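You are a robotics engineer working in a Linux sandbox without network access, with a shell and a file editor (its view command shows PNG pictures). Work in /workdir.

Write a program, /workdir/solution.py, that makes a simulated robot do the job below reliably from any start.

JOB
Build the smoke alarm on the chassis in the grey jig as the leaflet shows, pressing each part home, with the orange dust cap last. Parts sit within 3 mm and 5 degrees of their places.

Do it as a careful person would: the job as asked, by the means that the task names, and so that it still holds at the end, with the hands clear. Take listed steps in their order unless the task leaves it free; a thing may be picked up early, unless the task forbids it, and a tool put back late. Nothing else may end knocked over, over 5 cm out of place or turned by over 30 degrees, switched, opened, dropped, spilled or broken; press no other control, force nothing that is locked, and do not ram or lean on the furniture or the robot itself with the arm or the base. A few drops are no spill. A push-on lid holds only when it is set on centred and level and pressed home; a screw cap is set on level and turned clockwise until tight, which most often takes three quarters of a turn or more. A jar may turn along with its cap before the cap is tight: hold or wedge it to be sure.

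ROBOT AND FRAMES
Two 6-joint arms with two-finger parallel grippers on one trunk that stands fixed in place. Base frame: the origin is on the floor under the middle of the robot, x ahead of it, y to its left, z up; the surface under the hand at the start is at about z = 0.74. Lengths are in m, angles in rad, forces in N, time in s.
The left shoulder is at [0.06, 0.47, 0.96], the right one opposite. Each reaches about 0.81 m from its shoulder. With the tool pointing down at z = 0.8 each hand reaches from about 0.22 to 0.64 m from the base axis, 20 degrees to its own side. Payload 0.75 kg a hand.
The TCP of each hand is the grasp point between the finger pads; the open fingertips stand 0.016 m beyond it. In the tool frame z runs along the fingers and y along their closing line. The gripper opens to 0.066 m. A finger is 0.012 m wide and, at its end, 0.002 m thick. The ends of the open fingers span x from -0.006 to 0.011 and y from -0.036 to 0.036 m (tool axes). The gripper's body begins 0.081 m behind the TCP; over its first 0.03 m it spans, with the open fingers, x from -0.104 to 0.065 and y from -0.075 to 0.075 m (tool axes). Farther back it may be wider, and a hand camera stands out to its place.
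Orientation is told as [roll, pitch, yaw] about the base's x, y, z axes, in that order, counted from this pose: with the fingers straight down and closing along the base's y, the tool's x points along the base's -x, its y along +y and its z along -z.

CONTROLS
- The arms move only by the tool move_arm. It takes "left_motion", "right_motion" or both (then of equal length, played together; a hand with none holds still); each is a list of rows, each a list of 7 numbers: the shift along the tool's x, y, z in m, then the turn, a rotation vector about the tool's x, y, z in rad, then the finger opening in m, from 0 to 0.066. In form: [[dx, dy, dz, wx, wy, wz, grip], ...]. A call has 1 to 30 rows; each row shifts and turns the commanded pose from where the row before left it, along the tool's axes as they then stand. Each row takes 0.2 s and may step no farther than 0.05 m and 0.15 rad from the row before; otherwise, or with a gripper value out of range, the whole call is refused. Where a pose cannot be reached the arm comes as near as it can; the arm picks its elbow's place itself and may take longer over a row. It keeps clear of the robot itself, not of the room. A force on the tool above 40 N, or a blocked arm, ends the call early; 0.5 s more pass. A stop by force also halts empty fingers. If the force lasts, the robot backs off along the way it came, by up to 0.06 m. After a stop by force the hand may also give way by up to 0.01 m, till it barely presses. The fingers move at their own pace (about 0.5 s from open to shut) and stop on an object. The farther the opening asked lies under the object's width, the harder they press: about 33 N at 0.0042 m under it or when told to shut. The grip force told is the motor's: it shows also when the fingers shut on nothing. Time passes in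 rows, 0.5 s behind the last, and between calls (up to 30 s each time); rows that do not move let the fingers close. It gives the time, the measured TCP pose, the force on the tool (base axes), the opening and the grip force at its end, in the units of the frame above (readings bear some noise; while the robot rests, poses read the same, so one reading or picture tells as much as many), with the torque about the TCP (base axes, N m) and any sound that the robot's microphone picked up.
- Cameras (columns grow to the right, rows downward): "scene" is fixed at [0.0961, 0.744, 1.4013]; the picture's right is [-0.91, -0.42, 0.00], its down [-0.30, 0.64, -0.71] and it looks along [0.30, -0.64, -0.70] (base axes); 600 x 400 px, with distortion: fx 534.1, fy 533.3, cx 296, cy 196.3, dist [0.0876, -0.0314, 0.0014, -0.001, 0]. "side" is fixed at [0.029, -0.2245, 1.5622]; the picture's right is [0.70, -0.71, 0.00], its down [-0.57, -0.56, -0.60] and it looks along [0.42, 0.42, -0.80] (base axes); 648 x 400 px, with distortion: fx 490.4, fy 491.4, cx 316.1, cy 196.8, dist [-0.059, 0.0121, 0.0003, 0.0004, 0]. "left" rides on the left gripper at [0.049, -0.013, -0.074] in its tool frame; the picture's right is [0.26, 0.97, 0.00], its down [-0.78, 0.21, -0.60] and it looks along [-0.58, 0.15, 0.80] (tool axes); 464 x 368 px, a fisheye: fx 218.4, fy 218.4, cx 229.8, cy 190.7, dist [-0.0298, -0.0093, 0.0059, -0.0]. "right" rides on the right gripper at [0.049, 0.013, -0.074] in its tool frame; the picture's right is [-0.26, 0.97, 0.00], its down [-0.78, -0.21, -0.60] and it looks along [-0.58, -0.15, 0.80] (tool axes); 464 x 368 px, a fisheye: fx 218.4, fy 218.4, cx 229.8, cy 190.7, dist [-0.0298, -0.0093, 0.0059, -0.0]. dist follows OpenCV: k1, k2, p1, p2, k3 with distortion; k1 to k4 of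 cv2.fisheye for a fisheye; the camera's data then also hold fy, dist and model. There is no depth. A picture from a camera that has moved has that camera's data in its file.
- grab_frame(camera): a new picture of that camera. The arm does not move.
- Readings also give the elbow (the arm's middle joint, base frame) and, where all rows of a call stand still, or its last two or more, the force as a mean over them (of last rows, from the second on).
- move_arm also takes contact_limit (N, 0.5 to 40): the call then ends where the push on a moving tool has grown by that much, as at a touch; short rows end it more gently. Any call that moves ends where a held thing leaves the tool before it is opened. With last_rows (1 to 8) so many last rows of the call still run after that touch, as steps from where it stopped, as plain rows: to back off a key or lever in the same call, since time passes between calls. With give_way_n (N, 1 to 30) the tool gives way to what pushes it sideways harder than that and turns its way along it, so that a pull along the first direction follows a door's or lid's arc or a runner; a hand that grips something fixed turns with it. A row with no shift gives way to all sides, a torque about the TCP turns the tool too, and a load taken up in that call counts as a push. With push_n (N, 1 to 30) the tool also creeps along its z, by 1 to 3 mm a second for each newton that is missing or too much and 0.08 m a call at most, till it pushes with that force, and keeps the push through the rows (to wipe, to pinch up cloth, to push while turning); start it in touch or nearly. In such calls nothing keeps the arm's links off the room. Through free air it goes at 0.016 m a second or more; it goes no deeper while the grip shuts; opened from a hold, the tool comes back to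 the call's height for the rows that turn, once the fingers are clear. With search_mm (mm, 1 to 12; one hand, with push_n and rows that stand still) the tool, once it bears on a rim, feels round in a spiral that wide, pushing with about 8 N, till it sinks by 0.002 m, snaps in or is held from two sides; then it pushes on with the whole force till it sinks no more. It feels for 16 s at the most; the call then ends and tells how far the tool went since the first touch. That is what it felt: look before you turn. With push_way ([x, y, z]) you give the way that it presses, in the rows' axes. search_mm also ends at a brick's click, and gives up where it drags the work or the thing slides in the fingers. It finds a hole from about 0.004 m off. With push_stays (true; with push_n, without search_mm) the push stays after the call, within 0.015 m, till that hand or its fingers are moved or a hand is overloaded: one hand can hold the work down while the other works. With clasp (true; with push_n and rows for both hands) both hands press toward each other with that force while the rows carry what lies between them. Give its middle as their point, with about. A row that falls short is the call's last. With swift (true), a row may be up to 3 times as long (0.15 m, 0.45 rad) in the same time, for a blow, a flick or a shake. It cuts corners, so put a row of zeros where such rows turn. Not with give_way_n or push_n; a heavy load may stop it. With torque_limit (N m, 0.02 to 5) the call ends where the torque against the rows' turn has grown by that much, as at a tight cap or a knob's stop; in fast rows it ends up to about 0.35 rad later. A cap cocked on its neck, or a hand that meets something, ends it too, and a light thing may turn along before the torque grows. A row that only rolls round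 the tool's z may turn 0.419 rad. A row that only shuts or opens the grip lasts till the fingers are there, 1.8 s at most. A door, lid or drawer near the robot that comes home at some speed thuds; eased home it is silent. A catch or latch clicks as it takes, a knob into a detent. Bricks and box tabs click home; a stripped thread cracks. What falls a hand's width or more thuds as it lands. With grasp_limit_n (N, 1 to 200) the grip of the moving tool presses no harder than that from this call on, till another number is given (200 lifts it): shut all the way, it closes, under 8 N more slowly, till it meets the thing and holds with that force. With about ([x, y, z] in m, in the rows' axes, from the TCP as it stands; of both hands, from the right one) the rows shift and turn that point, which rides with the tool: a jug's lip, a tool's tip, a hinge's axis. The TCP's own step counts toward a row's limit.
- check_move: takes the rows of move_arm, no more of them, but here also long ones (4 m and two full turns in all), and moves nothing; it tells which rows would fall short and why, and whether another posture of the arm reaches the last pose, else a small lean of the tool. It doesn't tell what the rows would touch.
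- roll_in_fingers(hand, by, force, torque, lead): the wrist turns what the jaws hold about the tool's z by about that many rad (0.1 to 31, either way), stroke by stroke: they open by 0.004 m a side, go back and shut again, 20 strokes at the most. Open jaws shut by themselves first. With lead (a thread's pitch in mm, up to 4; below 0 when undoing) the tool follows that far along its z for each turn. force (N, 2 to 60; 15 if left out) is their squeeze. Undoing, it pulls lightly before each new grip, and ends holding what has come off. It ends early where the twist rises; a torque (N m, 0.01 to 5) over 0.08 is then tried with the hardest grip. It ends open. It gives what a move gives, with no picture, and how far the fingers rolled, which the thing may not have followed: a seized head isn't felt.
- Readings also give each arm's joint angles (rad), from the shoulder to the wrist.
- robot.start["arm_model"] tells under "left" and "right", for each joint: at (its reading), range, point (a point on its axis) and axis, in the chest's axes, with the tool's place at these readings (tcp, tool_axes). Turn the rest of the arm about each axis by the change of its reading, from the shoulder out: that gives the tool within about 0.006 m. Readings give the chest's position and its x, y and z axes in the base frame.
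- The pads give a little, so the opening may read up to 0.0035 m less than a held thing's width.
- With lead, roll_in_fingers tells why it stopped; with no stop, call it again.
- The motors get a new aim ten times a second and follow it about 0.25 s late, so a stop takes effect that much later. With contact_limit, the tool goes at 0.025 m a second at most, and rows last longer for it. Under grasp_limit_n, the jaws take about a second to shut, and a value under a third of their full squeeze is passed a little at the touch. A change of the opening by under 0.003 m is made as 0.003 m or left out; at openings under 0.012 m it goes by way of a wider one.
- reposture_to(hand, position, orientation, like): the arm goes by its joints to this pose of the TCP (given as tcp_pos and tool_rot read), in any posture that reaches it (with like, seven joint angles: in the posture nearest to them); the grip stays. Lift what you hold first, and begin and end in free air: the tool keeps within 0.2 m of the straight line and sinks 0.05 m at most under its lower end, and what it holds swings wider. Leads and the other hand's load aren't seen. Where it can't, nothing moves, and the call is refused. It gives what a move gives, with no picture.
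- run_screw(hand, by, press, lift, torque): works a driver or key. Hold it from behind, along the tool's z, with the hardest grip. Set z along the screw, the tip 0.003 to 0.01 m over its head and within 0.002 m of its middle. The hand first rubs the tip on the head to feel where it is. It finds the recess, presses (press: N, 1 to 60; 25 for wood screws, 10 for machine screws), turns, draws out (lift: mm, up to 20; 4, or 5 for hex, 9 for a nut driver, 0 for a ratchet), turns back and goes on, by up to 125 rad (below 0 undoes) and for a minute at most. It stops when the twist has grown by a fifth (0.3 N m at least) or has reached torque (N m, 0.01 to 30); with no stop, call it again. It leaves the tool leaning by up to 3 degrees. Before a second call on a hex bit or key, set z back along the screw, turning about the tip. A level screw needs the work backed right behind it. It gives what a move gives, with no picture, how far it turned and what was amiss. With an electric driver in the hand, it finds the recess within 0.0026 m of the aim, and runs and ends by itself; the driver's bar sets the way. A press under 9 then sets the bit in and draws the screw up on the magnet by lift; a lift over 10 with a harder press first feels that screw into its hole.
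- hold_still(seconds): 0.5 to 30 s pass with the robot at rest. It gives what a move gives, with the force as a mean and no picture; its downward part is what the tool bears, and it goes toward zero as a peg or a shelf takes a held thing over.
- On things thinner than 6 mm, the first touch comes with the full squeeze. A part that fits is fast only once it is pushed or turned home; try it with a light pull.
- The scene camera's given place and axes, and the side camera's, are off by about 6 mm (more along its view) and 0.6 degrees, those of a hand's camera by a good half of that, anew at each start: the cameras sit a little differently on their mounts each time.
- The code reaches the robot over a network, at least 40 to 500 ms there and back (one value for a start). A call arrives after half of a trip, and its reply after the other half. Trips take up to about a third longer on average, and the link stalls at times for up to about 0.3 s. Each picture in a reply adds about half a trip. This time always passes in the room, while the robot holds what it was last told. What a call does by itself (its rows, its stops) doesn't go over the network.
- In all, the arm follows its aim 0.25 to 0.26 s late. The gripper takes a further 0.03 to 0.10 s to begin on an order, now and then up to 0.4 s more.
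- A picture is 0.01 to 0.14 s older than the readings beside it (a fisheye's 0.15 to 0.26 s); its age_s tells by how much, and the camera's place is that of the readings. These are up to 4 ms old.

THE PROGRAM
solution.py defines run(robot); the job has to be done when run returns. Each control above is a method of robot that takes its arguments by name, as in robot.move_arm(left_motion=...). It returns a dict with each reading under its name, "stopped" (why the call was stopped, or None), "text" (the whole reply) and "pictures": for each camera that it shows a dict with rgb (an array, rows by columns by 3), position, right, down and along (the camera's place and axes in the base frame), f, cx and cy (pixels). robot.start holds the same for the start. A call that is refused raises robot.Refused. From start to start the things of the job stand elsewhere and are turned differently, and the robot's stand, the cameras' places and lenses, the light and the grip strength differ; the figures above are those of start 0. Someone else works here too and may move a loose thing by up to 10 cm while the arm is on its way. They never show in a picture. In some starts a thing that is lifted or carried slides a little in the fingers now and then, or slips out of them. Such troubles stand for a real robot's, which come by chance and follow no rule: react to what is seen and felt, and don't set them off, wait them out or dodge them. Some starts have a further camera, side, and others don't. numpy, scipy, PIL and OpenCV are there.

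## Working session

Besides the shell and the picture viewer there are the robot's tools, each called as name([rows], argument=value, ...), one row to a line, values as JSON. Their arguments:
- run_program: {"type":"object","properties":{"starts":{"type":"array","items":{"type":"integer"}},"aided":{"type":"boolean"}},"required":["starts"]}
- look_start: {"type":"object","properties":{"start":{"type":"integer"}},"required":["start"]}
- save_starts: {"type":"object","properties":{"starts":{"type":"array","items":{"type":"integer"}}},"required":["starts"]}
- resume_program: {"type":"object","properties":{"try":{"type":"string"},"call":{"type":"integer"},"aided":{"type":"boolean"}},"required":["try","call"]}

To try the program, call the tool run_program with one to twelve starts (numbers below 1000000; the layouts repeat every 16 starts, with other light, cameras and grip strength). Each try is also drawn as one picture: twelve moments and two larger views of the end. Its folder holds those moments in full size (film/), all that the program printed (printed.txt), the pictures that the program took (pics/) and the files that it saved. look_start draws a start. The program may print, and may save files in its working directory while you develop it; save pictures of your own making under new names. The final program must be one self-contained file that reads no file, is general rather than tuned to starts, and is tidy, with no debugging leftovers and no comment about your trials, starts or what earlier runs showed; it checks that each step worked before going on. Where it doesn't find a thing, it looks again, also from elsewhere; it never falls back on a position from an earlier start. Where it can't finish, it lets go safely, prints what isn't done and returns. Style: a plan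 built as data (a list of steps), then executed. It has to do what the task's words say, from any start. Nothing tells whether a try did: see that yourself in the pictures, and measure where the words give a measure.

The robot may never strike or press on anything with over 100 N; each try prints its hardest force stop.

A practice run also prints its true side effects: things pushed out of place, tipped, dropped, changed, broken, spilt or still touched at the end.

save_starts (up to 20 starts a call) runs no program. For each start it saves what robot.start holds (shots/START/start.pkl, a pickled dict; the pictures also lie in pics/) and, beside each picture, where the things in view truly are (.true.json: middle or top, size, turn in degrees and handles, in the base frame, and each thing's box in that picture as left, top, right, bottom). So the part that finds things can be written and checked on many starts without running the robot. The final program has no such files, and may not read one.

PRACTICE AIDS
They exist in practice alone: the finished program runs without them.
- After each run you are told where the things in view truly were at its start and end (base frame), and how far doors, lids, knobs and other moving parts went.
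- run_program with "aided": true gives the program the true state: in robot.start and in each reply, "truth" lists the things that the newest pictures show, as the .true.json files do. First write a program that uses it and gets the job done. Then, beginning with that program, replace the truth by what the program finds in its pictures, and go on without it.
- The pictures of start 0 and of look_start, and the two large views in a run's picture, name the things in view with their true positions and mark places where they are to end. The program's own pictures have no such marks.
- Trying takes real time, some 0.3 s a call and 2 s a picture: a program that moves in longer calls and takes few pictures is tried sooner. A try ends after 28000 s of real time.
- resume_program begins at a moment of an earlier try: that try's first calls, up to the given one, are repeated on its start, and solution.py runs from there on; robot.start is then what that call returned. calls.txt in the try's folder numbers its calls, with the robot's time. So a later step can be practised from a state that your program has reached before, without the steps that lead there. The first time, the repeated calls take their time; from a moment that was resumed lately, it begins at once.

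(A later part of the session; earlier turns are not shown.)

```bash
cd /workdir && wc -l src/*.py && cat src/e_hand.py
```

```text
   152 src/a_geometry.py
   436 src/b_vision.py
   184 src/c_models.py
   219 src/d_world.py
   268 src/e_hand.py
   155 src/f_planner.py
   118 src/g_survey.py
    93 src/h_bench.py
   195 src/i_scout.py
   405 src/j_fitter.py
  2225 total
from d_world import *  # dev

# ---------------------------------------------------------------- arms

TIPS = frame(p=(0.0025, 0, 0.016))
OUTPOSTS = np.array([(0, 0, 0), (0, 0, -216)] + [(x, y, -112) for x in (-106, 62) for y in (-75, 75)]) * MM
KEEP_OUT = np.array([0.215, 0.208] + [0.17] * 4)
STIFFNESS = np.array([43.0, 265, 227, 10, 37, 10])
ARM_DOUBT = np.r_[[0.04] * 6, [0.002, 0.002, 0.002, 0.004, 0.004, 0.004], [0.006] * 3, [0.002] * 3, [0.004] * 3]
ZEROS, PLAY, BASE_SHIFT, LENS_SHIFT, LENS_TURN = slice(6), slice(6, 12), slice(12, 15), slice(15, 18), slice(18, 21)


class Setback(Exception):
    """Something did not go as planned; the step is taken up again."""


def lead(q, heading):
    """How far the command has to lie from the joints to outweigh gravity, and friction along the heading."""
    elbow = UPPER_ARM @ ry(q[1])[0]
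    hand = 0.8 * FOREARM * np.sin(q[1] + q[2]) + 0.06
    sag = np.array([0, 0.005 + 0.0275 * (elbow + hand), 0.03 * hand, 0, 0, 0])
    return (np.array([4.0, 0, 0, 2.5, 2, 4]) * 1e-3 + 0.7 * sag) * heading - sag


class Hand:
    """One arm with its gripper and camera. Its frame lies between the fingertips.

    The errors are those of the joints' zeros, the joints' play, the base's place and the camera's mount.
    """

    def __init__(self, robot, belief, side):
        self.robot, self.belief, self.side = robot, belief, side
        self.errors = np.zeros(len(ARM_DOUBT))
        belief.join(self, np.diag(ARM_DOUBT ** 2))
        self.grip, self.held, self.pinch, self.snapped = OPEN, None, None, False
        self.stopped = None
        self.read(robot.start)
        self.command = self.joints + lead(self.joints, 0)
        self.mount, self.looks = inv(forward(side, self.joints)) @ View(robot.start["pictures"][side]).stated, 1
        self.fingers = Thing(belief, Kind("fingers", finger_solids(OPEN)))
        self.fingers.put(inv(self.mount) @ TIPS, spread(3 * MM, 0.4), self)
        self.last_seen_at = self.joints

    def read(self, reply):
        R = Rotation.from_euler("xyz", reply[self.side + "_tool_rot"]).as_matrix() @ DOWN
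        self.joints = inverse(self.side, frame(R, reply[self.side + "_tcp_pos"]))[0]
        self.gap = reply[self.side + "_finger_gap"]
        self.force = np.array(reply[self.side + "_ft_force"])
        self.listen(reply)

    def listen(self, reply):
        self.snapped |= any(sound in str(reply.get("heard")) for sound in ("snap", "click"))

    def correct(self, change):
        self.errors = self.errors + change

    def lens_on_tool(self, errors):
        return self.mount @ frame(expm(errors[LENS_TURN]), errors[LENS_SHIFT])

    def camera(self, joints=None, errors=None):
        joints = self.joints if joints is None else joints
        errors = self.errors if errors is None else errors
        tool = forward(self.side, joints + errors[ZEROS] + errors[PLAY])
        return shifted(tool @ self.lens_on_tool(errors), errors[BASE_SHIFT])

    def pose(self, joints=None):
        return self.camera(joints) @ self.fingers.pose

    def solve(self, T):
        """The joint readings at which the hand is at T, and the reach that this takes."""
        tool = shifted(T @ inv(self.lens_on_tool(self.errors) @ self.fingers.pose), -self.errors[BASE_SHIFT])
        joints, reach = inverse(self.side, tool, 0.599)
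        return joints - self.errors[ZEROS] - self.errors[PLAY], reach

    def strain(self, T, spare=0.0):
        """A cost for the posture at T: infinite without that much reach to spare, and high near the limits."""
        q, reach = self.solve(T)
        q = np.moveaxis(q, -1, 0)
        from_trunk = (T[..., 0, :3] @ OUTPOSTS.T + T[..., 0, 3:] - KEEP_OUT).min(-1) - spare / 2
        allowed = ((reach < 0.596 - spare) & (reach > 0.24 + spare) & (q[1] < 1.205 - 3 * spare) & (from_trunk > 0)
                   & (np.abs(q[3]) < 2.1 - 10 * spare) & (np.abs(q[4] - 1.15) < 1 - 6 * spare)
                   & (np.abs(q[5]) < 3 - 10 * spare))
        cost = (np.maximum(reach - 0.565, 0) / 0.018) ** 2 + (np.maximum(0.33 - reach, 0) / 0.06) ** 2
        cost += (np.maximum(q[1] - 1.1, 0) / 0.04) ** 2 + (np.maximum(0.5 - q[4], 0) / 0.25) ** 2
        cost += 0.05 * q[5] ** 2 + 0.2 * q[3] ** 2 + (np.maximum(0.015 - from_trunk, 0) / 0.006) ** 2
        return np.where(allowed, cost, np.inf)

    def look(self):
        self.listen(reply := self.robot.grab_frame(camera=self.side))
        picture = reply["pictures"][self.side]
        self.looks += 1
        mount, pivot = inv(forward(self.side, self.joints)) @ View(picture).stated, self.mount[:3, 3]
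        self.mount = moved(self.mount, step_to(mount, self.mount, pivot) / self.looks, pivot)
        view = View(picture, self)
        kept = 0.85 * np.exp(-np.abs(view.joints - self.last_seen_at).sum() / 0.7)
        play = np.arange(self.slot.start, self.slot.stop)[PLAY]
        self.errors[PLAY] *= kept
        self.belief.covariance[play] *= kept
        self.belief.covariance[:, play] *= kept
        self.belief.covariance[play, play] += (1 - kept ** 2) * ARM_DOUBT[PLAY] ** 2
        self.joints = self.last_seen_at = view.joints
        self.fingers.solids = view.fingers
        trace_view(view)  # dev
        return view

    def find_fingers(self, view):
        """Shifts the model of the fingers until it covers the dark part of the picture."""
        grey = view.rgb.max(-1)
        dark = np.where(grey < 0.45 * np.percentile(grey[view.lens.clear], 75), 1, -2) * view.lens.clear

        def overlap(pose):
            return dark[Canvas(view, (0, 0, *view.lens.size), 1).draw([(view.fingers, pose)]).face > 0].sum()

        pose = stated = inv(self.mount) @ TIPS
        for stride in np.array([5, 4, 3, 3, 2, 2, 1, 1]) * MM:
            for axis in pose[:3, :3].T:
                pose = max((shifted(pose, axis * stride * way) for way in (0, -1, 1)), key=overlap)
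        self.fingers.put(pose, spread(2 * MM, 0.4), self)
        self.errors[LENS_SHIFT] = stated[:3, 3] - pose[:3, 3]

    def follow(self, path, still=1, free=True):
        """Plays a path of joint readings. In free air, what a joint is left short of is learnt."""
        commands, at, heading = [self.command], self.joints, np.zeros(6)
        for q in path:
            moving = np.abs(q - at) > 6e-4
            heading, at = np.where(moving, np.sign(q - at), heading), np.where(moving, q, at)
            commands.append(np.where(moving, q + lead(q, heading), commands[-1]))
        before = self.joints
        ran = self.play(commands[1:] + commands[-1:] * still)
        ran = ran and not (free and norm(self.force) > 27)
        if free and ran:
            share = 1.0 if norm(at - before) > 0.15 else 0.6
            self.command = self.command + share * np.abs(heading) * (self.joints - at)
        trace_move(self, before, path, commands, heading, not ran, free)  # dev
        if free and not ran:
            raise Setback(self.stopped or "a hand did not get where it was sent")

    def play(self, commands, **options):
        """Sends joint commands as rows; tells whether they all ran."""
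        rows = []
        for a, b in zip([self.command] + commands, commands):
            for pieces in itertools.count(1):
                poses = [forward(self.side, q) for q in np.linspace(a, b, pieces + 1)]
                steps = [inv(A) @ B for A, B in zip(poses, poses[1:])]
                steps = np.array([np.r_[step[:3, 3], logm(step[:3, :3])] for step in steps])
                if norm(steps[:, :3]).max() < 0.049 and norm(steps[:, 3:]).max() < 0.148:
                    break
            rows += [[*map(float, step), self.grip] for step in steps]
        for first in range(0, len(rows), 30):
            try:
                reply = self.robot.move_arm(**{self.side + "_motion": rows[first:first + 30]}, **options)
            except self.robot.Refused as refusal:
                raise Setback(f"a move was refused: {refusal}") from refusal
            self.read(reply)
            trace_reply(reply)  # dev
            self.stopped = reply["stopped"]
            if reply["stopped"] or "out of reach" in reply["text"]:
                self.command = self.joints + (0 if reply["stopped"] else lead(self.joints, 0))
                return False
        self.command = commands[-1]
        return True

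    def line(self, start, goal, stride):
        """Joint readings that take the tips along a straight line while the wrist turns evenly."""
        a, b = self.pose(start), goal
        end = self.solve(goal)[0]
        count = int(max(norm(b[:3, 3] - a[:3, 3]) / stride, norm(end - start) / 0.135)) + 1
        path = []
        for share in np.arange(1, count + 1) / count:
            q = start + share * (end - start)
            on_line = frame(self.pose(q)[:3, :3], a[:3, 3] + share * (b[:3, 3] - a[:3, 3]))
            bent, reach = self.solve(on_line)
            path.append(bent if 0.25 < reach < 0.598 and np.abs(bent - q).max() < 0.4 else q)
        return path

    def go(self, *poses, stride=0.035, **options):
        path = [self.joints]
        for T in poses:
            path += self.line(path[-1], T, stride)
        if norm(self.pose(path[-2])[:3, 3] - poses[-1][:3, 3]) > 0.008 or norm(path[-1] - path[-2]) > 0.04:
            path[-1:] = [path[-2] + share * (path[-1] - path[-2]) for share in (0.65, 0.92, 1)]
        self.follow(path[1:], **options)

    def lag(self):
        return forward(self.side, self.command)[:3, 3] - forward(self.side, self.joints)[:3, 3]

    def lower(self, aim, tolerance, gate=0.0, point=(0, 0, 0), radius=0.0, watch=None):
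        """Creeps down to the pose that aim gives, or until the hand is held up.

        The point has to be in line within the tolerance as it passes the gate, a height over the aim, and less
        so above and below it. The joints stick and jump, so the steps are small and the wrist alone steers.
        """
        start = self.lag()
        for count in range(70):
            if watch and count % 2:
                watch()
            pivot, lag = apply(self.pose(), point), self.lag() - start
            error = step_to(aim(), self.pose(), pivot)
            height, off = -error[2], norm(error[[0, 1, 5]] * (1, 1, radius))
            allowed = tolerance * (1 + count / 40) + 0.15 * abs(height - gate)
            trace("    creep", count, (-error[:3] / MM).round(1), error[5] / DEG, "lag", (lag / MM).round(1), self.force)  # dev
            held_up = lag[2] < (-12 if height > gate + 3 * MM else -8) * MM or norm(lag[:2]) > 12 * MM
            if held_up or height < 0.5 * MM and off < allowed:
                break
            sink = min(np.clip(0.25 * abs(height - gate), MM, 3 * MM), height + 0.3 * MM) * (off < allowed)
            command = inverse(self.side, raised(forward(self.side, self.command), -sink))[0]
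            if off > 0.6 * (allowed if height < gate else tolerance):
                wrist = jacobian(self.pose, self.joints, pivot)[[0, 1, 5], 3:]
                command[3:] += 0.5 * np.linalg.solve(wrist.T @ wrist + 1e-3 * np.eye(3), wrist.T @ error[[0, 1, 5]])
            if not self.play([command] * 2):
                raise Setback(self.stopped or "a pose was out of reach")

    def press(self, force, point=(0, 0, 0)):
        """Pushes down at a point of the hand's frame by commanding the soft joints past it, and eases off."""
        strain = -force * jacobian(self.pose, self.joints, apply(self.pose(), point))[2] / STIFFNESS
        end = self.joints + lead(self.joints, np.tanh(strain / 0.01)) + strain
        self.play(list(np.linspace(self.command, end, 9)[1:]) + [end] * 2)
        trace("press", force, self.force)  # dev
        self.relax()

    def seek(self, force):
        """Feels round in a spiral for the socket on whose rim the held part stands, and pushes it in."""
        way = -forward(self.side, self.joints)[2, :3]
        if self.play([self.command] * 3, push_n=force, search_mm=4, push_way=way.tolist()) or self.stopped:
            self.command = self.joints
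        trace("seek", force, self.force, self.snapped)  # dev
        self.relax()

    def relax(self):
        self.play(list(np.linspace(self.command, self.joints + lead(self.joints, 0), 4)[1:]))

    def set_grip(self, opening, **options):
        self.grip = float(np.clip(opening, 0, OPEN))
        self.play([self.command] * 2, **options)

    def grips(self):
        return max(self.pinch.width - self.pinch.give, 1.2 * MM) < self.gap < self.pinch.width + 2.5 * MM

    def check_grip(self):
        if not self.grips():
            raise Setback(f"the {self.held.name} has left the fingers")

    def in_camera(self, covariance, drop=0.0):
        """A covariance in the hand's axes, and a further deviation up or down, in the camera's axes."""
        axes, up = np.kron(np.eye(2), self.fingers.pose[:3, :3]), np.r_[self.camera()[2, :3], 0, 0, 0]
        return axes @ covariance @ axes.T + np.outer(up, up) * drop ** 2

    def take(self, part):
        """Notes the part as held: the pads have squared it and pushed it to their middle."""
        pose, closing = inv(self.pose()) @ part.pose, np.eye(3)[1]
        across = pose[:3, self.pinch.axis]
        if self.pinch.round:
            across = closing - pose[:3, 2] * pose[1, 2]
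        pinched = apply(pose, self.pinch.point)
        pose = moved(pose, np.r_[0, -pinched[1], 0, logm(swing(across * np.sign(across[1]), closing))], pinched)
        part.put(self.fingers.pose @ pose, self.in_camera(spread([MM, 0.4 * MM, MM], [1.5, 3, 1.5])), self)
        self.held = part

    def let_go(self, covariance):
        part, self.held = self.held, None
        part.put(part.world_pose(), covariance)

    def in_hand(self):
        return inv(self.fingers.pose) @ self.held.pose

    def pose_for(self, target):
        """Where the hand has to be for what it holds to be at the target."""
        return target @ inv(self.in_hand())
```

```bash
cd /workdir && cat src/j_fitter.py
```

```text
from i_scout import *  # dev

# ---------------------------------------------------------------- the plan


@dataclass
class Step:
    """One part to fit, with its lengths in mm and its forces in N.

    The seat is in the carrier's frame. The part meets its socket `travel` above the seat and is above
    all that it goes over from `clear` on. It is pushed in while it is held, with one force after another.
    If that does not bring it home, it is pressed at `top`, by fingertips `straddle` apart.
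    """
    kind: Kind
    carrier: Kind
    seat: tuple
    travel: float
    clear: float
    pushes: tuple
    top: tuple = ()
    straddle: float = 0
    snaps: bool = True
    lying: bool = False

    def __post_init__(self):
        self.seat = frame(rx(-np.pi / 2 * self.lying), np.array(self.seat) * MM)
        self.travel, self.clear, self.straddle = self.travel * MM, self.clear * MM, self.straddle * MM
        self.top = np.array(self.top) * MM
        self.lean = (23 if self.pushes is FIRM else 45) * DEG


LIGHT, FIRM = (8, 9), (12, 18, 26)
PLAN = [
    Step(BOARD, CHASSIS, (0, 0, 20.5), travel=6, clear=9, pushes=(), top=(0, 0, 5.5)),
    Step(SENSOR, BOARD, (0, -6.8, 1.6), travel=4, clear=4, pushes=FIRM, top=(0, 0, 16)),
    Step(EMITTER, BOARD, (0, 6.8, 1.6), travel=4, clear=14, pushes=FIRM, top=(0, 0, 16)),
    Step(CELL, BOARD, (-30.5, 0, 10.7), travel=9, clear=12, pushes=FIRM, top=(0, -8, 0), lying=True),
    Step(HORN, BOARD, (30.6, 0, 1.6), travel=4, clear=4, pushes=FIRM, top=(0, 0, 14)),
    Step(CHAMBER, BOARD, (0, 0, 1.6), travel=3, clear=17, pushes=FIRM, top=(0, 0, 25.7)),
    Step(SCREEN, CHAMBER, (0, 0, 2.2), travel=23, clear=24, pushes=LIGHT, top=(0, 0, 19), straddle=34.5, snaps=False),
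    Step(PIPE, CHASSIS, (19.55, -33.85, 16.8), travel=12.4, clear=13, pushes=LIGHT, snaps=False),
    Step(PLUNGER, CHASSIS, (-19.55, -33.85, 16.8), travel=12.4, clear=13, pushes=LIGHT, snaps=False),
    Step(COVER, CHASSIS, (0, 0, 17.4), travel=6.5, clear=33, pushes=LIGHT, top=(0, 0, 49)),
    Step(CAP, COVER, (0, 0, 30), travel=19, clear=19, pushes=LIGHT, top=(0, 0, 20.8)),
]

# ---------------------------------------------------------------- taking parts and fitting them

SLIDE = spread([MM, 0.15 * MM, MM], [1, 4, 1])
AIMS = np.array([(0, 0), (0, 0), (1.2, 0), (-1.2, 0), (0, 1), (0, -1), (2.2, 0), (-2.2, 0)]) * MM


class Fitter(Scout):
    def __init__(self, robot):
        super().__init__(robot, [step.kind for step in PLAN])
        self.shunned, self.presses, self.misses = [], 0, 0

    def seat(self, step):
        return self.things[step.carrier].pose @ step.seat

    def offset(self, step):
        """The part's shift from its seat in the base's axes, and the angle between them."""
        pose, seat = self.things[step.kind].world_pose(), self.seat(step)
        angle = norm(logm(step.kind.alike(pose)[:, :3, :3] @ seat[:3, :3].T)).min()
        return pose[:3, 3] - seat[:3, 3], angle_between(pose[:3, 2], seat[:3, 2]) if step.kind.round else angle

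    def height(self, step):
        return self.offset(step)[0][2]

    def sits(self, step, high, aside=2.8 * MM):
        """Whether the part is in its socket, at most that high over its seat."""
        shift, angle = self.offset(step)
        level = angle * min(step.kind.radius, 0.04) < high or step.kind.slender and angle < 20 * DEG
        return norm(shift[:2]) < aside and -max(step.travel, 6 * MM) < shift[2] < high and level

    def heard_snap(self):
        return any(hand.snapped for hand in self.hands)

    # Taking and setting down

    def pick(self, part, transfer):
        hand, pinch = transfer.hand, transfer.pinch

        def aim(height=0.0):
            return raised(part.pose @ transfer.grasp, height)

        def watch():
            if not hand.look().observe(part, self.near(part.middle)):
                raise Setback(f"the {part.name} is not where it was")

        hand.grip = pinch.opening
        top = apply(part.pose, part.kind.points)[:, 2].max() - aim()[2, 3]
        self.travel(hand, aim(top + 0.025))
        watch()
        hand.go(aim(top + 0.008), stride=0.006, still=2)
        watch()
        self.shunned.append(aim())
        hand.lower(lambda: aim(0.005), 1.5 * MM, radius=0.015)
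        hand.look().observe(part, self.near(part.middle))
        hand.lower(aim, 0.8 * MM, radius=0.015)
        hand.set_grip(0, grasp_limit_n=pinch.squeeze)
        trace("gripped", hand.gap / MM, "hand in part", (inv(part.pose) @ hand.pose())[:3, 3] / MM, (aim()[:3, 3] - hand.pose()[:3, 3]) / MM, "lean", lean_of(hand.pose()) / DEG)  # dev
        hand.pinch = pinch
        if not hand.grips():
            raise Setback(f"the fingers missed the {part.name}")
        hand.take(part)
        hand.look().observe(part, self.near(hand.pose()[:3, 3]))
        hand.go(raised(hand.pose(), 0.03), stride=0.01)
        try:
            self.gauge(hand, hand.in_camera(SLIDE, MM))
        except Setback:
            hand.check_grip()
            self.gauge_again(hand)

    def gauge(self, hand, leeway):
        """Measures how the part lies in the fingers."""
        part, view = hand.held, hand.look()
        hand.check_grip()
        for slide in leeway, hand.in_camera(12 * SLIDE, 4 * MM):
            fit = view.match(part, self.near(hand.pose()[:3, 3]), slide)
            if fit.edges >= 0.6 and fit.colour > 0.3:
                self.belief.widen(part, slide)
                view.accept(part, fit)
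                trace("in hand", apply(hand.in_hand(), hand.pinch.point) / MM, hand.in_hand()[:3, 2], hand.gap / MM); trace_truth(self, part)  # dev
                return
        raise Setback(f"the {part.name} has turned in the fingers")

    def has_slid(self, hand, view):
        """Whether the picture suggests that the part has moved in the fingers."""
        part = hand.held
        hand.check_grip()
        fit = view.match(part, self.near(hand.pose()[:3, 3]), hand.in_camera(SLIDE, 2 * MM))
        before, after = (view.lens.project(apply(T, part.kind.points)) for T in (part.pose, fit.pose))
        trace("SLID?", np.median(norm(after - before)), fit.edges)  # dev
        return np.median(norm(after - before)) > 2.5 or fit.edges < 0.4

    def gauge_again(self, hand):
        """Measures the part in the fingers over a plain patch of the table."""
        spots = self.free_spots(0.03)
        poses = frame(hand.pose()[:3, :3], spots + 0.045 * UP)
        sight = hand.pose()[:3, 3] - hand.camera()[:3, 3]
        poses[:, :2, 3] += sight[:2] / sight[2] * 0.053
        cost = posture_cost(hand, poses, self.relief(), OPEN) + 10 * norm(spots - hand.pose()[:3, 3])
        if np.isfinite(cost).any():
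            self.travel(hand, poses[cost.argmin()])
        self.gauge(hand, hand.in_camera(2 * SLIDE, 3 * MM))

    def release(self, hand):
        """Opens as widely as there is room for, and lifts the fingers clear of the part."""
        part, relief, opening = hand.held, self.relief(), hand.pinch.opening
        while opening > hand.pinch.width + RELEASE and relief.clearance(hand.pose(), finger_cloud(opening), 3) < 0:
            opening -= 2 * MM
        hand.relax()
        hand.let_go(spread(MM, 2))
        hand.set_grip(opening)
        top = apply(part.pose, part.kind.points)[:, 2].max()
        hand.go(raised(hand.pose(), max(top - hand.pose()[2, 3], 0) + 0.02), stride=0.008, free=False)

    def put_down(self, hand, stops):
        """Sets the held part down at the easiest of the stops or, if it can reach none, as it is on any free patch."""
        kind, relief, R = hand.held.kind, self.relief(), hand.held.world_pose()[:3, :3]
        foot = kind.middle @ R.T * (1, 1, 0) + (kind.points @ R[2]).min() * UP
        anyhow = [frame(p=(*spot[:2], TABLE)) @ frame(rz(yaw * DEG)) @ frame(R, -foot)
                  for spot in self.free_spots(kind.radius + 0.018) for yaw in range(0, 360, 60)]
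        for poses in [pose for stop in stops for pose in kind.alike(stop)], anyhow:
            cost = posture_cost(hand, hand.pose_for(np.reshape(poses, (-1, 4, 4))), relief, hand.pinch.width + RELEASE)
            if (cost < 50).any():
                stop = poses[cost.argmin()]
                break
        else:
            raise Setback(f"there is no place for the {kind.name}")
        self.travel(hand, raised(hand.pose_for(stop), 0.02))
        with contextlib.suppress(Setback):
            if self.has_slid(hand, hand.look()):
                self.gauge(hand, hand.in_camera(2 * SLIDE, 3 * MM))
        hand.go(raised(hand.pose_for(stop), 0.007), stride=0.006, still=2)
        hand.lower(lambda: raised(hand.pose_for(stop), -3 * MM), 3 * MM, 3 * MM, hand.in_hand()[:3, 3])
        self.release(hand)

    def free_spots(self, radius, without=None):
        """Places on the table near the chassis with nothing within the radius."""
        bare = cv2.erode(self.open_table.astype(np.uint8), disc(radius / PITCH / 2 + 2)) > 0
        spots = GRID[::6, ::6][bare[::6, ::6]]
        spots = spots[(np.abs(spots - (0.42, self.base.middle[1], TABLE)) < (0.16, 0.24, 1)).all(1)]
        spots = spots[spots[:, 0] > self.table_edge() + 0.045]
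        return spots[self.relief(without).height(spots, int(radius / MM)) < TABLE + MM]

    def stops(self, part, downs):
        """Poses on free patches of the table where the part could be taken anew."""
        kind, spots = part.kind, self.free_spots(part.kind.radius + 0.018, part)
        chosen = list(spots[np.argsort(norm(spots - (0.33, 0, TABLE)))[:1]])
        while 0 < len(chosen) < min(9, len(spots)):
            chosen.append(spots[norm(spots[:, None] - chosen).min(1).argmax()])
        return [kind.resting(np.array(down), yaw, spot) for spot in chosen for down in set(map(tuple, downs))
                for yaw in ([0] if kind.round and down[2] else np.arange(0, 360, 22.5) * DEG)]

    def fetch(self, step):
        """Picks the part up, and sets it down again at a stop if it cannot go in as it is held."""
        part = self.things[step.kind]
        down = part.nearest_rest()[0]
        stops = self.stops(part, [down, part.kind.rests[0], ON_BACK if down is ON_HEAD else STANDING])
        transfer = plan_transfer(self.hands, part, self.seat(step), step.lean, stops, self.relief(part), self.shunned)
        if transfer is None:
            raise Setback(f"no hand can take the {part.name}")
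        self.pick(part, transfer)
        if transfer.stop is not None:
            self.put_down(transfer.hand, [transfer.stop])
            self.shunned.pop()

    # Fitting

    def insert(self, hand, step):
        """Lowers the held part into its socket and lets go; if it stays on the rim, lifts it for another try."""
        seats = step.kind.alike(self.seat(step))
        cost = fitting_cost(hand, hand.pose_for(seats), self.relief(), hand.pinch, step.lean)
        trace("fitting cost", cost.min(), "lean", lean_of(hand.pose_for(seats[cost.argmin()])) / DEG)  # dev
        if not cost.min() < 100:
            raise Setback(f"the {step.kind.name} cannot go in as it is held")
        spin = inv(self.seat(step)) @ seats[cost.argmin()]
        sight = hand.pose_for(seats[cost.argmin()]) @ inv(hand.fingers.pose)
        aside = rz(np.arctan2(sight[1, 2], sight[0, 2])) @ np.r_[AIMS[self.misses % len(AIMS)], 0]

        def aim(height):
            return shifted(hand.pose_for(self.seat(step) @ spin), aside + height * UP)

        def watch():
            self.observe_alarm(view := hand.look(), self.base.middle)
            hand.check_grip()
            trace("OFFSET", self.offset(step)[0] / MM, self.offset(step)[1] / DEG, hand.snapped); trace_truth(self, hand.held)  # dev
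            return view

        self.travel(hand, aim(step.clear + 0.024))
        if self.has_slid(hand, watch()):
            self.gauge_again(hand)
            self.travel(hand, aim(step.clear + 0.024))
            watch()
        hand.go(aim(step.clear + 0.01), stride=0.006, still=2)
        watch()
        trace("DESCEND", aside / MM)  # dev
        foot, hand.snapped = hand.in_hand()[:3, 3], False
        hand.lower(lambda: aim(-4 * MM), 0.5 * MM, step.travel + 5 * MM, foot, 0 if step.kind.round else step.kind.radius, watch)
        watch()
        if self.height(step) < step.travel + 4 * MM and self.push_in(hand, step):
            self.presses = 0
            return self.release(hand)
        self.misses += 1
        hand.relax()
        hand.go(raised(hand.pose(), step.clear + 0.015 - self.height(step)), stride=0.006, free=False)
        if self.misses % 2:
            self.gauge_again(hand)

    def push_in(self, hand, step):
        """Presses the held part, feels round for the socket, and presses harder; tells whether it may be let go."""
        foot = hand.in_hand()[:3, 3]

        def is_in():
            deep = self.height(step) < min(3 + 0.4 * self.misses, 5) * MM
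            return hand.snapped or deep and (step.pushes is not FIRM or self.misses > 2)

        for count, force in enumerate(step.pushes):
            if hand.snapped or count and is_in():
                break
            hand.seek(force) if count == 1 else hand.press(force, foot)
            self.observe_alarm(hand.look(), self.base.middle)
            hand.check_grip()
            trace("DEPTH", self.offset(step)[0] / MM, hand.snapped); trace_truth(self, hand.held)  # dev
        return is_in()

    def press_home(self, step):
        """Presses on the part with the fingertips, harder and harder until it snaps or they slip."""
        part = self.things[step.kind]
        spin, lean = np.meshgrid(np.arange(0, 360, 15) * DEG, np.arange(-30, 31, 5) * DEG)
        poses = frame(rz(spin) @ ry(lean) @ DOWN, apply(part.pose, step.top) + 2 * MM * UP).reshape(-1, 4, 4)
        relief = self.relief(part)
        cost = np.array([posture_cost(hand, poses, relief, step.straddle) + 3 * (lean.ravel() / 0.3) ** 2
                         + 0.2 * norm(hand.solve(poses)[0] - hand.joints) for hand in self.hands])
        index, best = np.unravel_index(cost.argmin(), cost.shape)
        hand, R = self.hands[index], poses[best, :3, :3]
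        corner = np.array([-4 * MM * np.clip(R[2, 0] / 0.1, -1, 1), 0, 0])

        def aim(height):
            top = step.kind.alike(part.pose) @ np.r_[step.top, 1]
            return frame(R, top[top[:, 2].argmax(), :3] + height * UP - R @ corner)

        hand.grip = step.straddle
        self.presses += 1
        self.travel(hand, aim(0.022))
        self.observe_alarm(hand.look(), self.base.middle)
        hand.go(aim(0.008), stride=0.006, still=2)
        self.observe_alarm(hand.look(), self.base.middle)
        hand.lower(lambda: aim(-5 * MM), 0.8 * MM, 6 * MM, corner)
        touch = hand.pose()[:3, 3]
        trace("tip at", (touch - aim(0)[:3, 3]) / MM, "lean", lean_of(hand.pose()) / DEG)  # dev
        for force in (13, 20, 26, 32) if step.snaps else (10,):
            if not hand.snapped and norm((hand.pose()[:3, 3] - touch)[:2]) < 0.2 * step.kind.radius + MM:
                hand.press(force, corner)
                trace("tip at", (hand.pose()[:3, 3] - aim(0)[:3, 3]) / MM, hand.snapped)  # dev
        hand.relax()
        hand.go(raised(hand.pose(), 0.03), stride=0.01, free=False)

    def stands_deep(self, step):
        """Whether a slender part stands on the bottom of its socket rather than on the rim, by views from the side."""
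        part, lines, votes = self.things[step.kind], [-UP], 0
        pose, middle = part.pose, apply(self.seat(step), step.kind.middle)
        while abs(votes) < 2 and len(lines) < 4:
            view = self.look_at(middle, 0.05, unlike=lines)
            lines.append(view.sight(middle))
            self.observe_alarm(view, middle)
            proofs = []
            for height in 0, step.travel:
                part.tie(self.base, raised(self.seat(step), height), spread([0.4 * MM, 0.4 * MM, 0.8 * MM], 1.5))
                proofs.append(view.match(part, self.near(self.base.middle, 0.03)).proof)
            votes += 1 if proofs[0] > max(proofs[1], 0.3) else -1
            trace("DEEP?", proofs, np.arccos(-lines[-1][2]) / DEG); trace_truth(self, part)  # dev
        part.put(pose, spread(2 * MM, 4))
        return votes > 0

    def settle(self, step):
        """Notes the part as fitted; from now on it goes with its carrier."""
        part = self.things[step.kind]
        part.fitted = True
        part.tie(self.things[step.carrier], self.seat(step), spread([0.6 * MM, 0.6 * MM, 0.2 * MM], [0.2, 0.2, 1.5]))
        trace("DONE", step.kind.name, self.heard_snap()); trace_truth(self, part)  # dev

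    def recover(self):
        """Gets the hands clear, and sets down what one of them still holds."""
        for hand in self.hands:
            if hand in self.parked:
                continue
            hand.set_grip(hand.grip)
            if hand.held and not hand.grips():
                part = hand.held
                hand.let_go(spread(8 * MM, 20))
                part.pose = part.kind.resting(part.kind.rests[0], 0, part.middle, self.support(part.kind, part.middle))
            if not hand.held and hand.grip == 0 and hand.gap > 2 * MM:
                hand.set_grip(hand.gap + RELEASE)
            hand.go(raised(hand.pose(), max(TABLE + 0.07 - hand.pose()[2, 3], 0.01)), stride=0.01, free=False)
            if hand.held:
                self.put_down(hand, self.stops(hand.held, hand.held.kind.rests[:2]))

    def advance(self, step):
        """Makes the one move that the part's state calls for, and notes if that has brought it home."""
        part = self.things[step.kind]
        if part.holder:
            self.insert(part.holder, step)
        elif step.kind.slender and part.pose is not None and self.sits(step, 8 * MM, 5 * MM) and self.stands_deep(step):
            return self.settle(step)
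        else:
            self.find(part)
            if not step.snaps and self.sits(step, 2.8 * MM):
                return self.settle(step)
            if not self.sits(step, 7 * MM) or not (self.heard_snap() or step.top.size and self.presses < 2):
                for hand in self.hands:
                    hand.snapped = False
                return self.fetch(step)
            if not self.heard_snap():
                self.press_home(step)
        if self.heard_snap() and not part.holder and self.sits(step, 7 * MM, 4 * MM):
            self.settle(step)

    def fit(self, step):
        self.shunned, self.presses, self.misses = [], 0, 0
        for hand in self.hands:
            hand.snapped = False
        self.persist(lambda: self.advance(step), lambda: self.things[step.kind].fitted, 20)

    def persist(self, move, done, tries):
        """Repeats a move until it has done its work, recovering from each setback."""
        reason = "it took too many moves"
        for _ in range(tries):
            try:
                move()
            except (Setback, np.linalg.LinAlgError, cv2.error) as setback:
                reason = setback
                trace("SETBACK", setback, "" if isinstance(setback, Setback) else traceback.format_exc())  # dev
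                with contextlib.suppress(Setback):
                    self.recover()
            if done():
                return
        raise Setback(reason)

    def withdraw(self):
        """Leaves the hands empty and clear."""
        with contextlib.suppress(Setback):
            if any(hand.held for hand in self.hands):
                self.recover()
        for hand in self.hands:
            with contextlib.suppress(Setback):
                if hand.held:
                    self.release(hand)
                self.park(hand)


def run(robot):
    robot = Spy(robot)  # dev
    fitter = Fitter(robot)
    try:
        fitter.persist(fitter.survey, lambda: fitter.open_table is not None, 3)
        fitter.fit = dev_fit(fitter); PLAN[:] = dev_plan(fitter, PLAN)  # dev
        for step in PLAN:
            fitter.fit(step)
    except Setback as reason:
        print(f"Stopped, because {reason}. Not fitted:", ", ".join(p.name for p in fitter.parts if not p.fitted))
    fitter.withdraw()
    trace_end()  # dev
```

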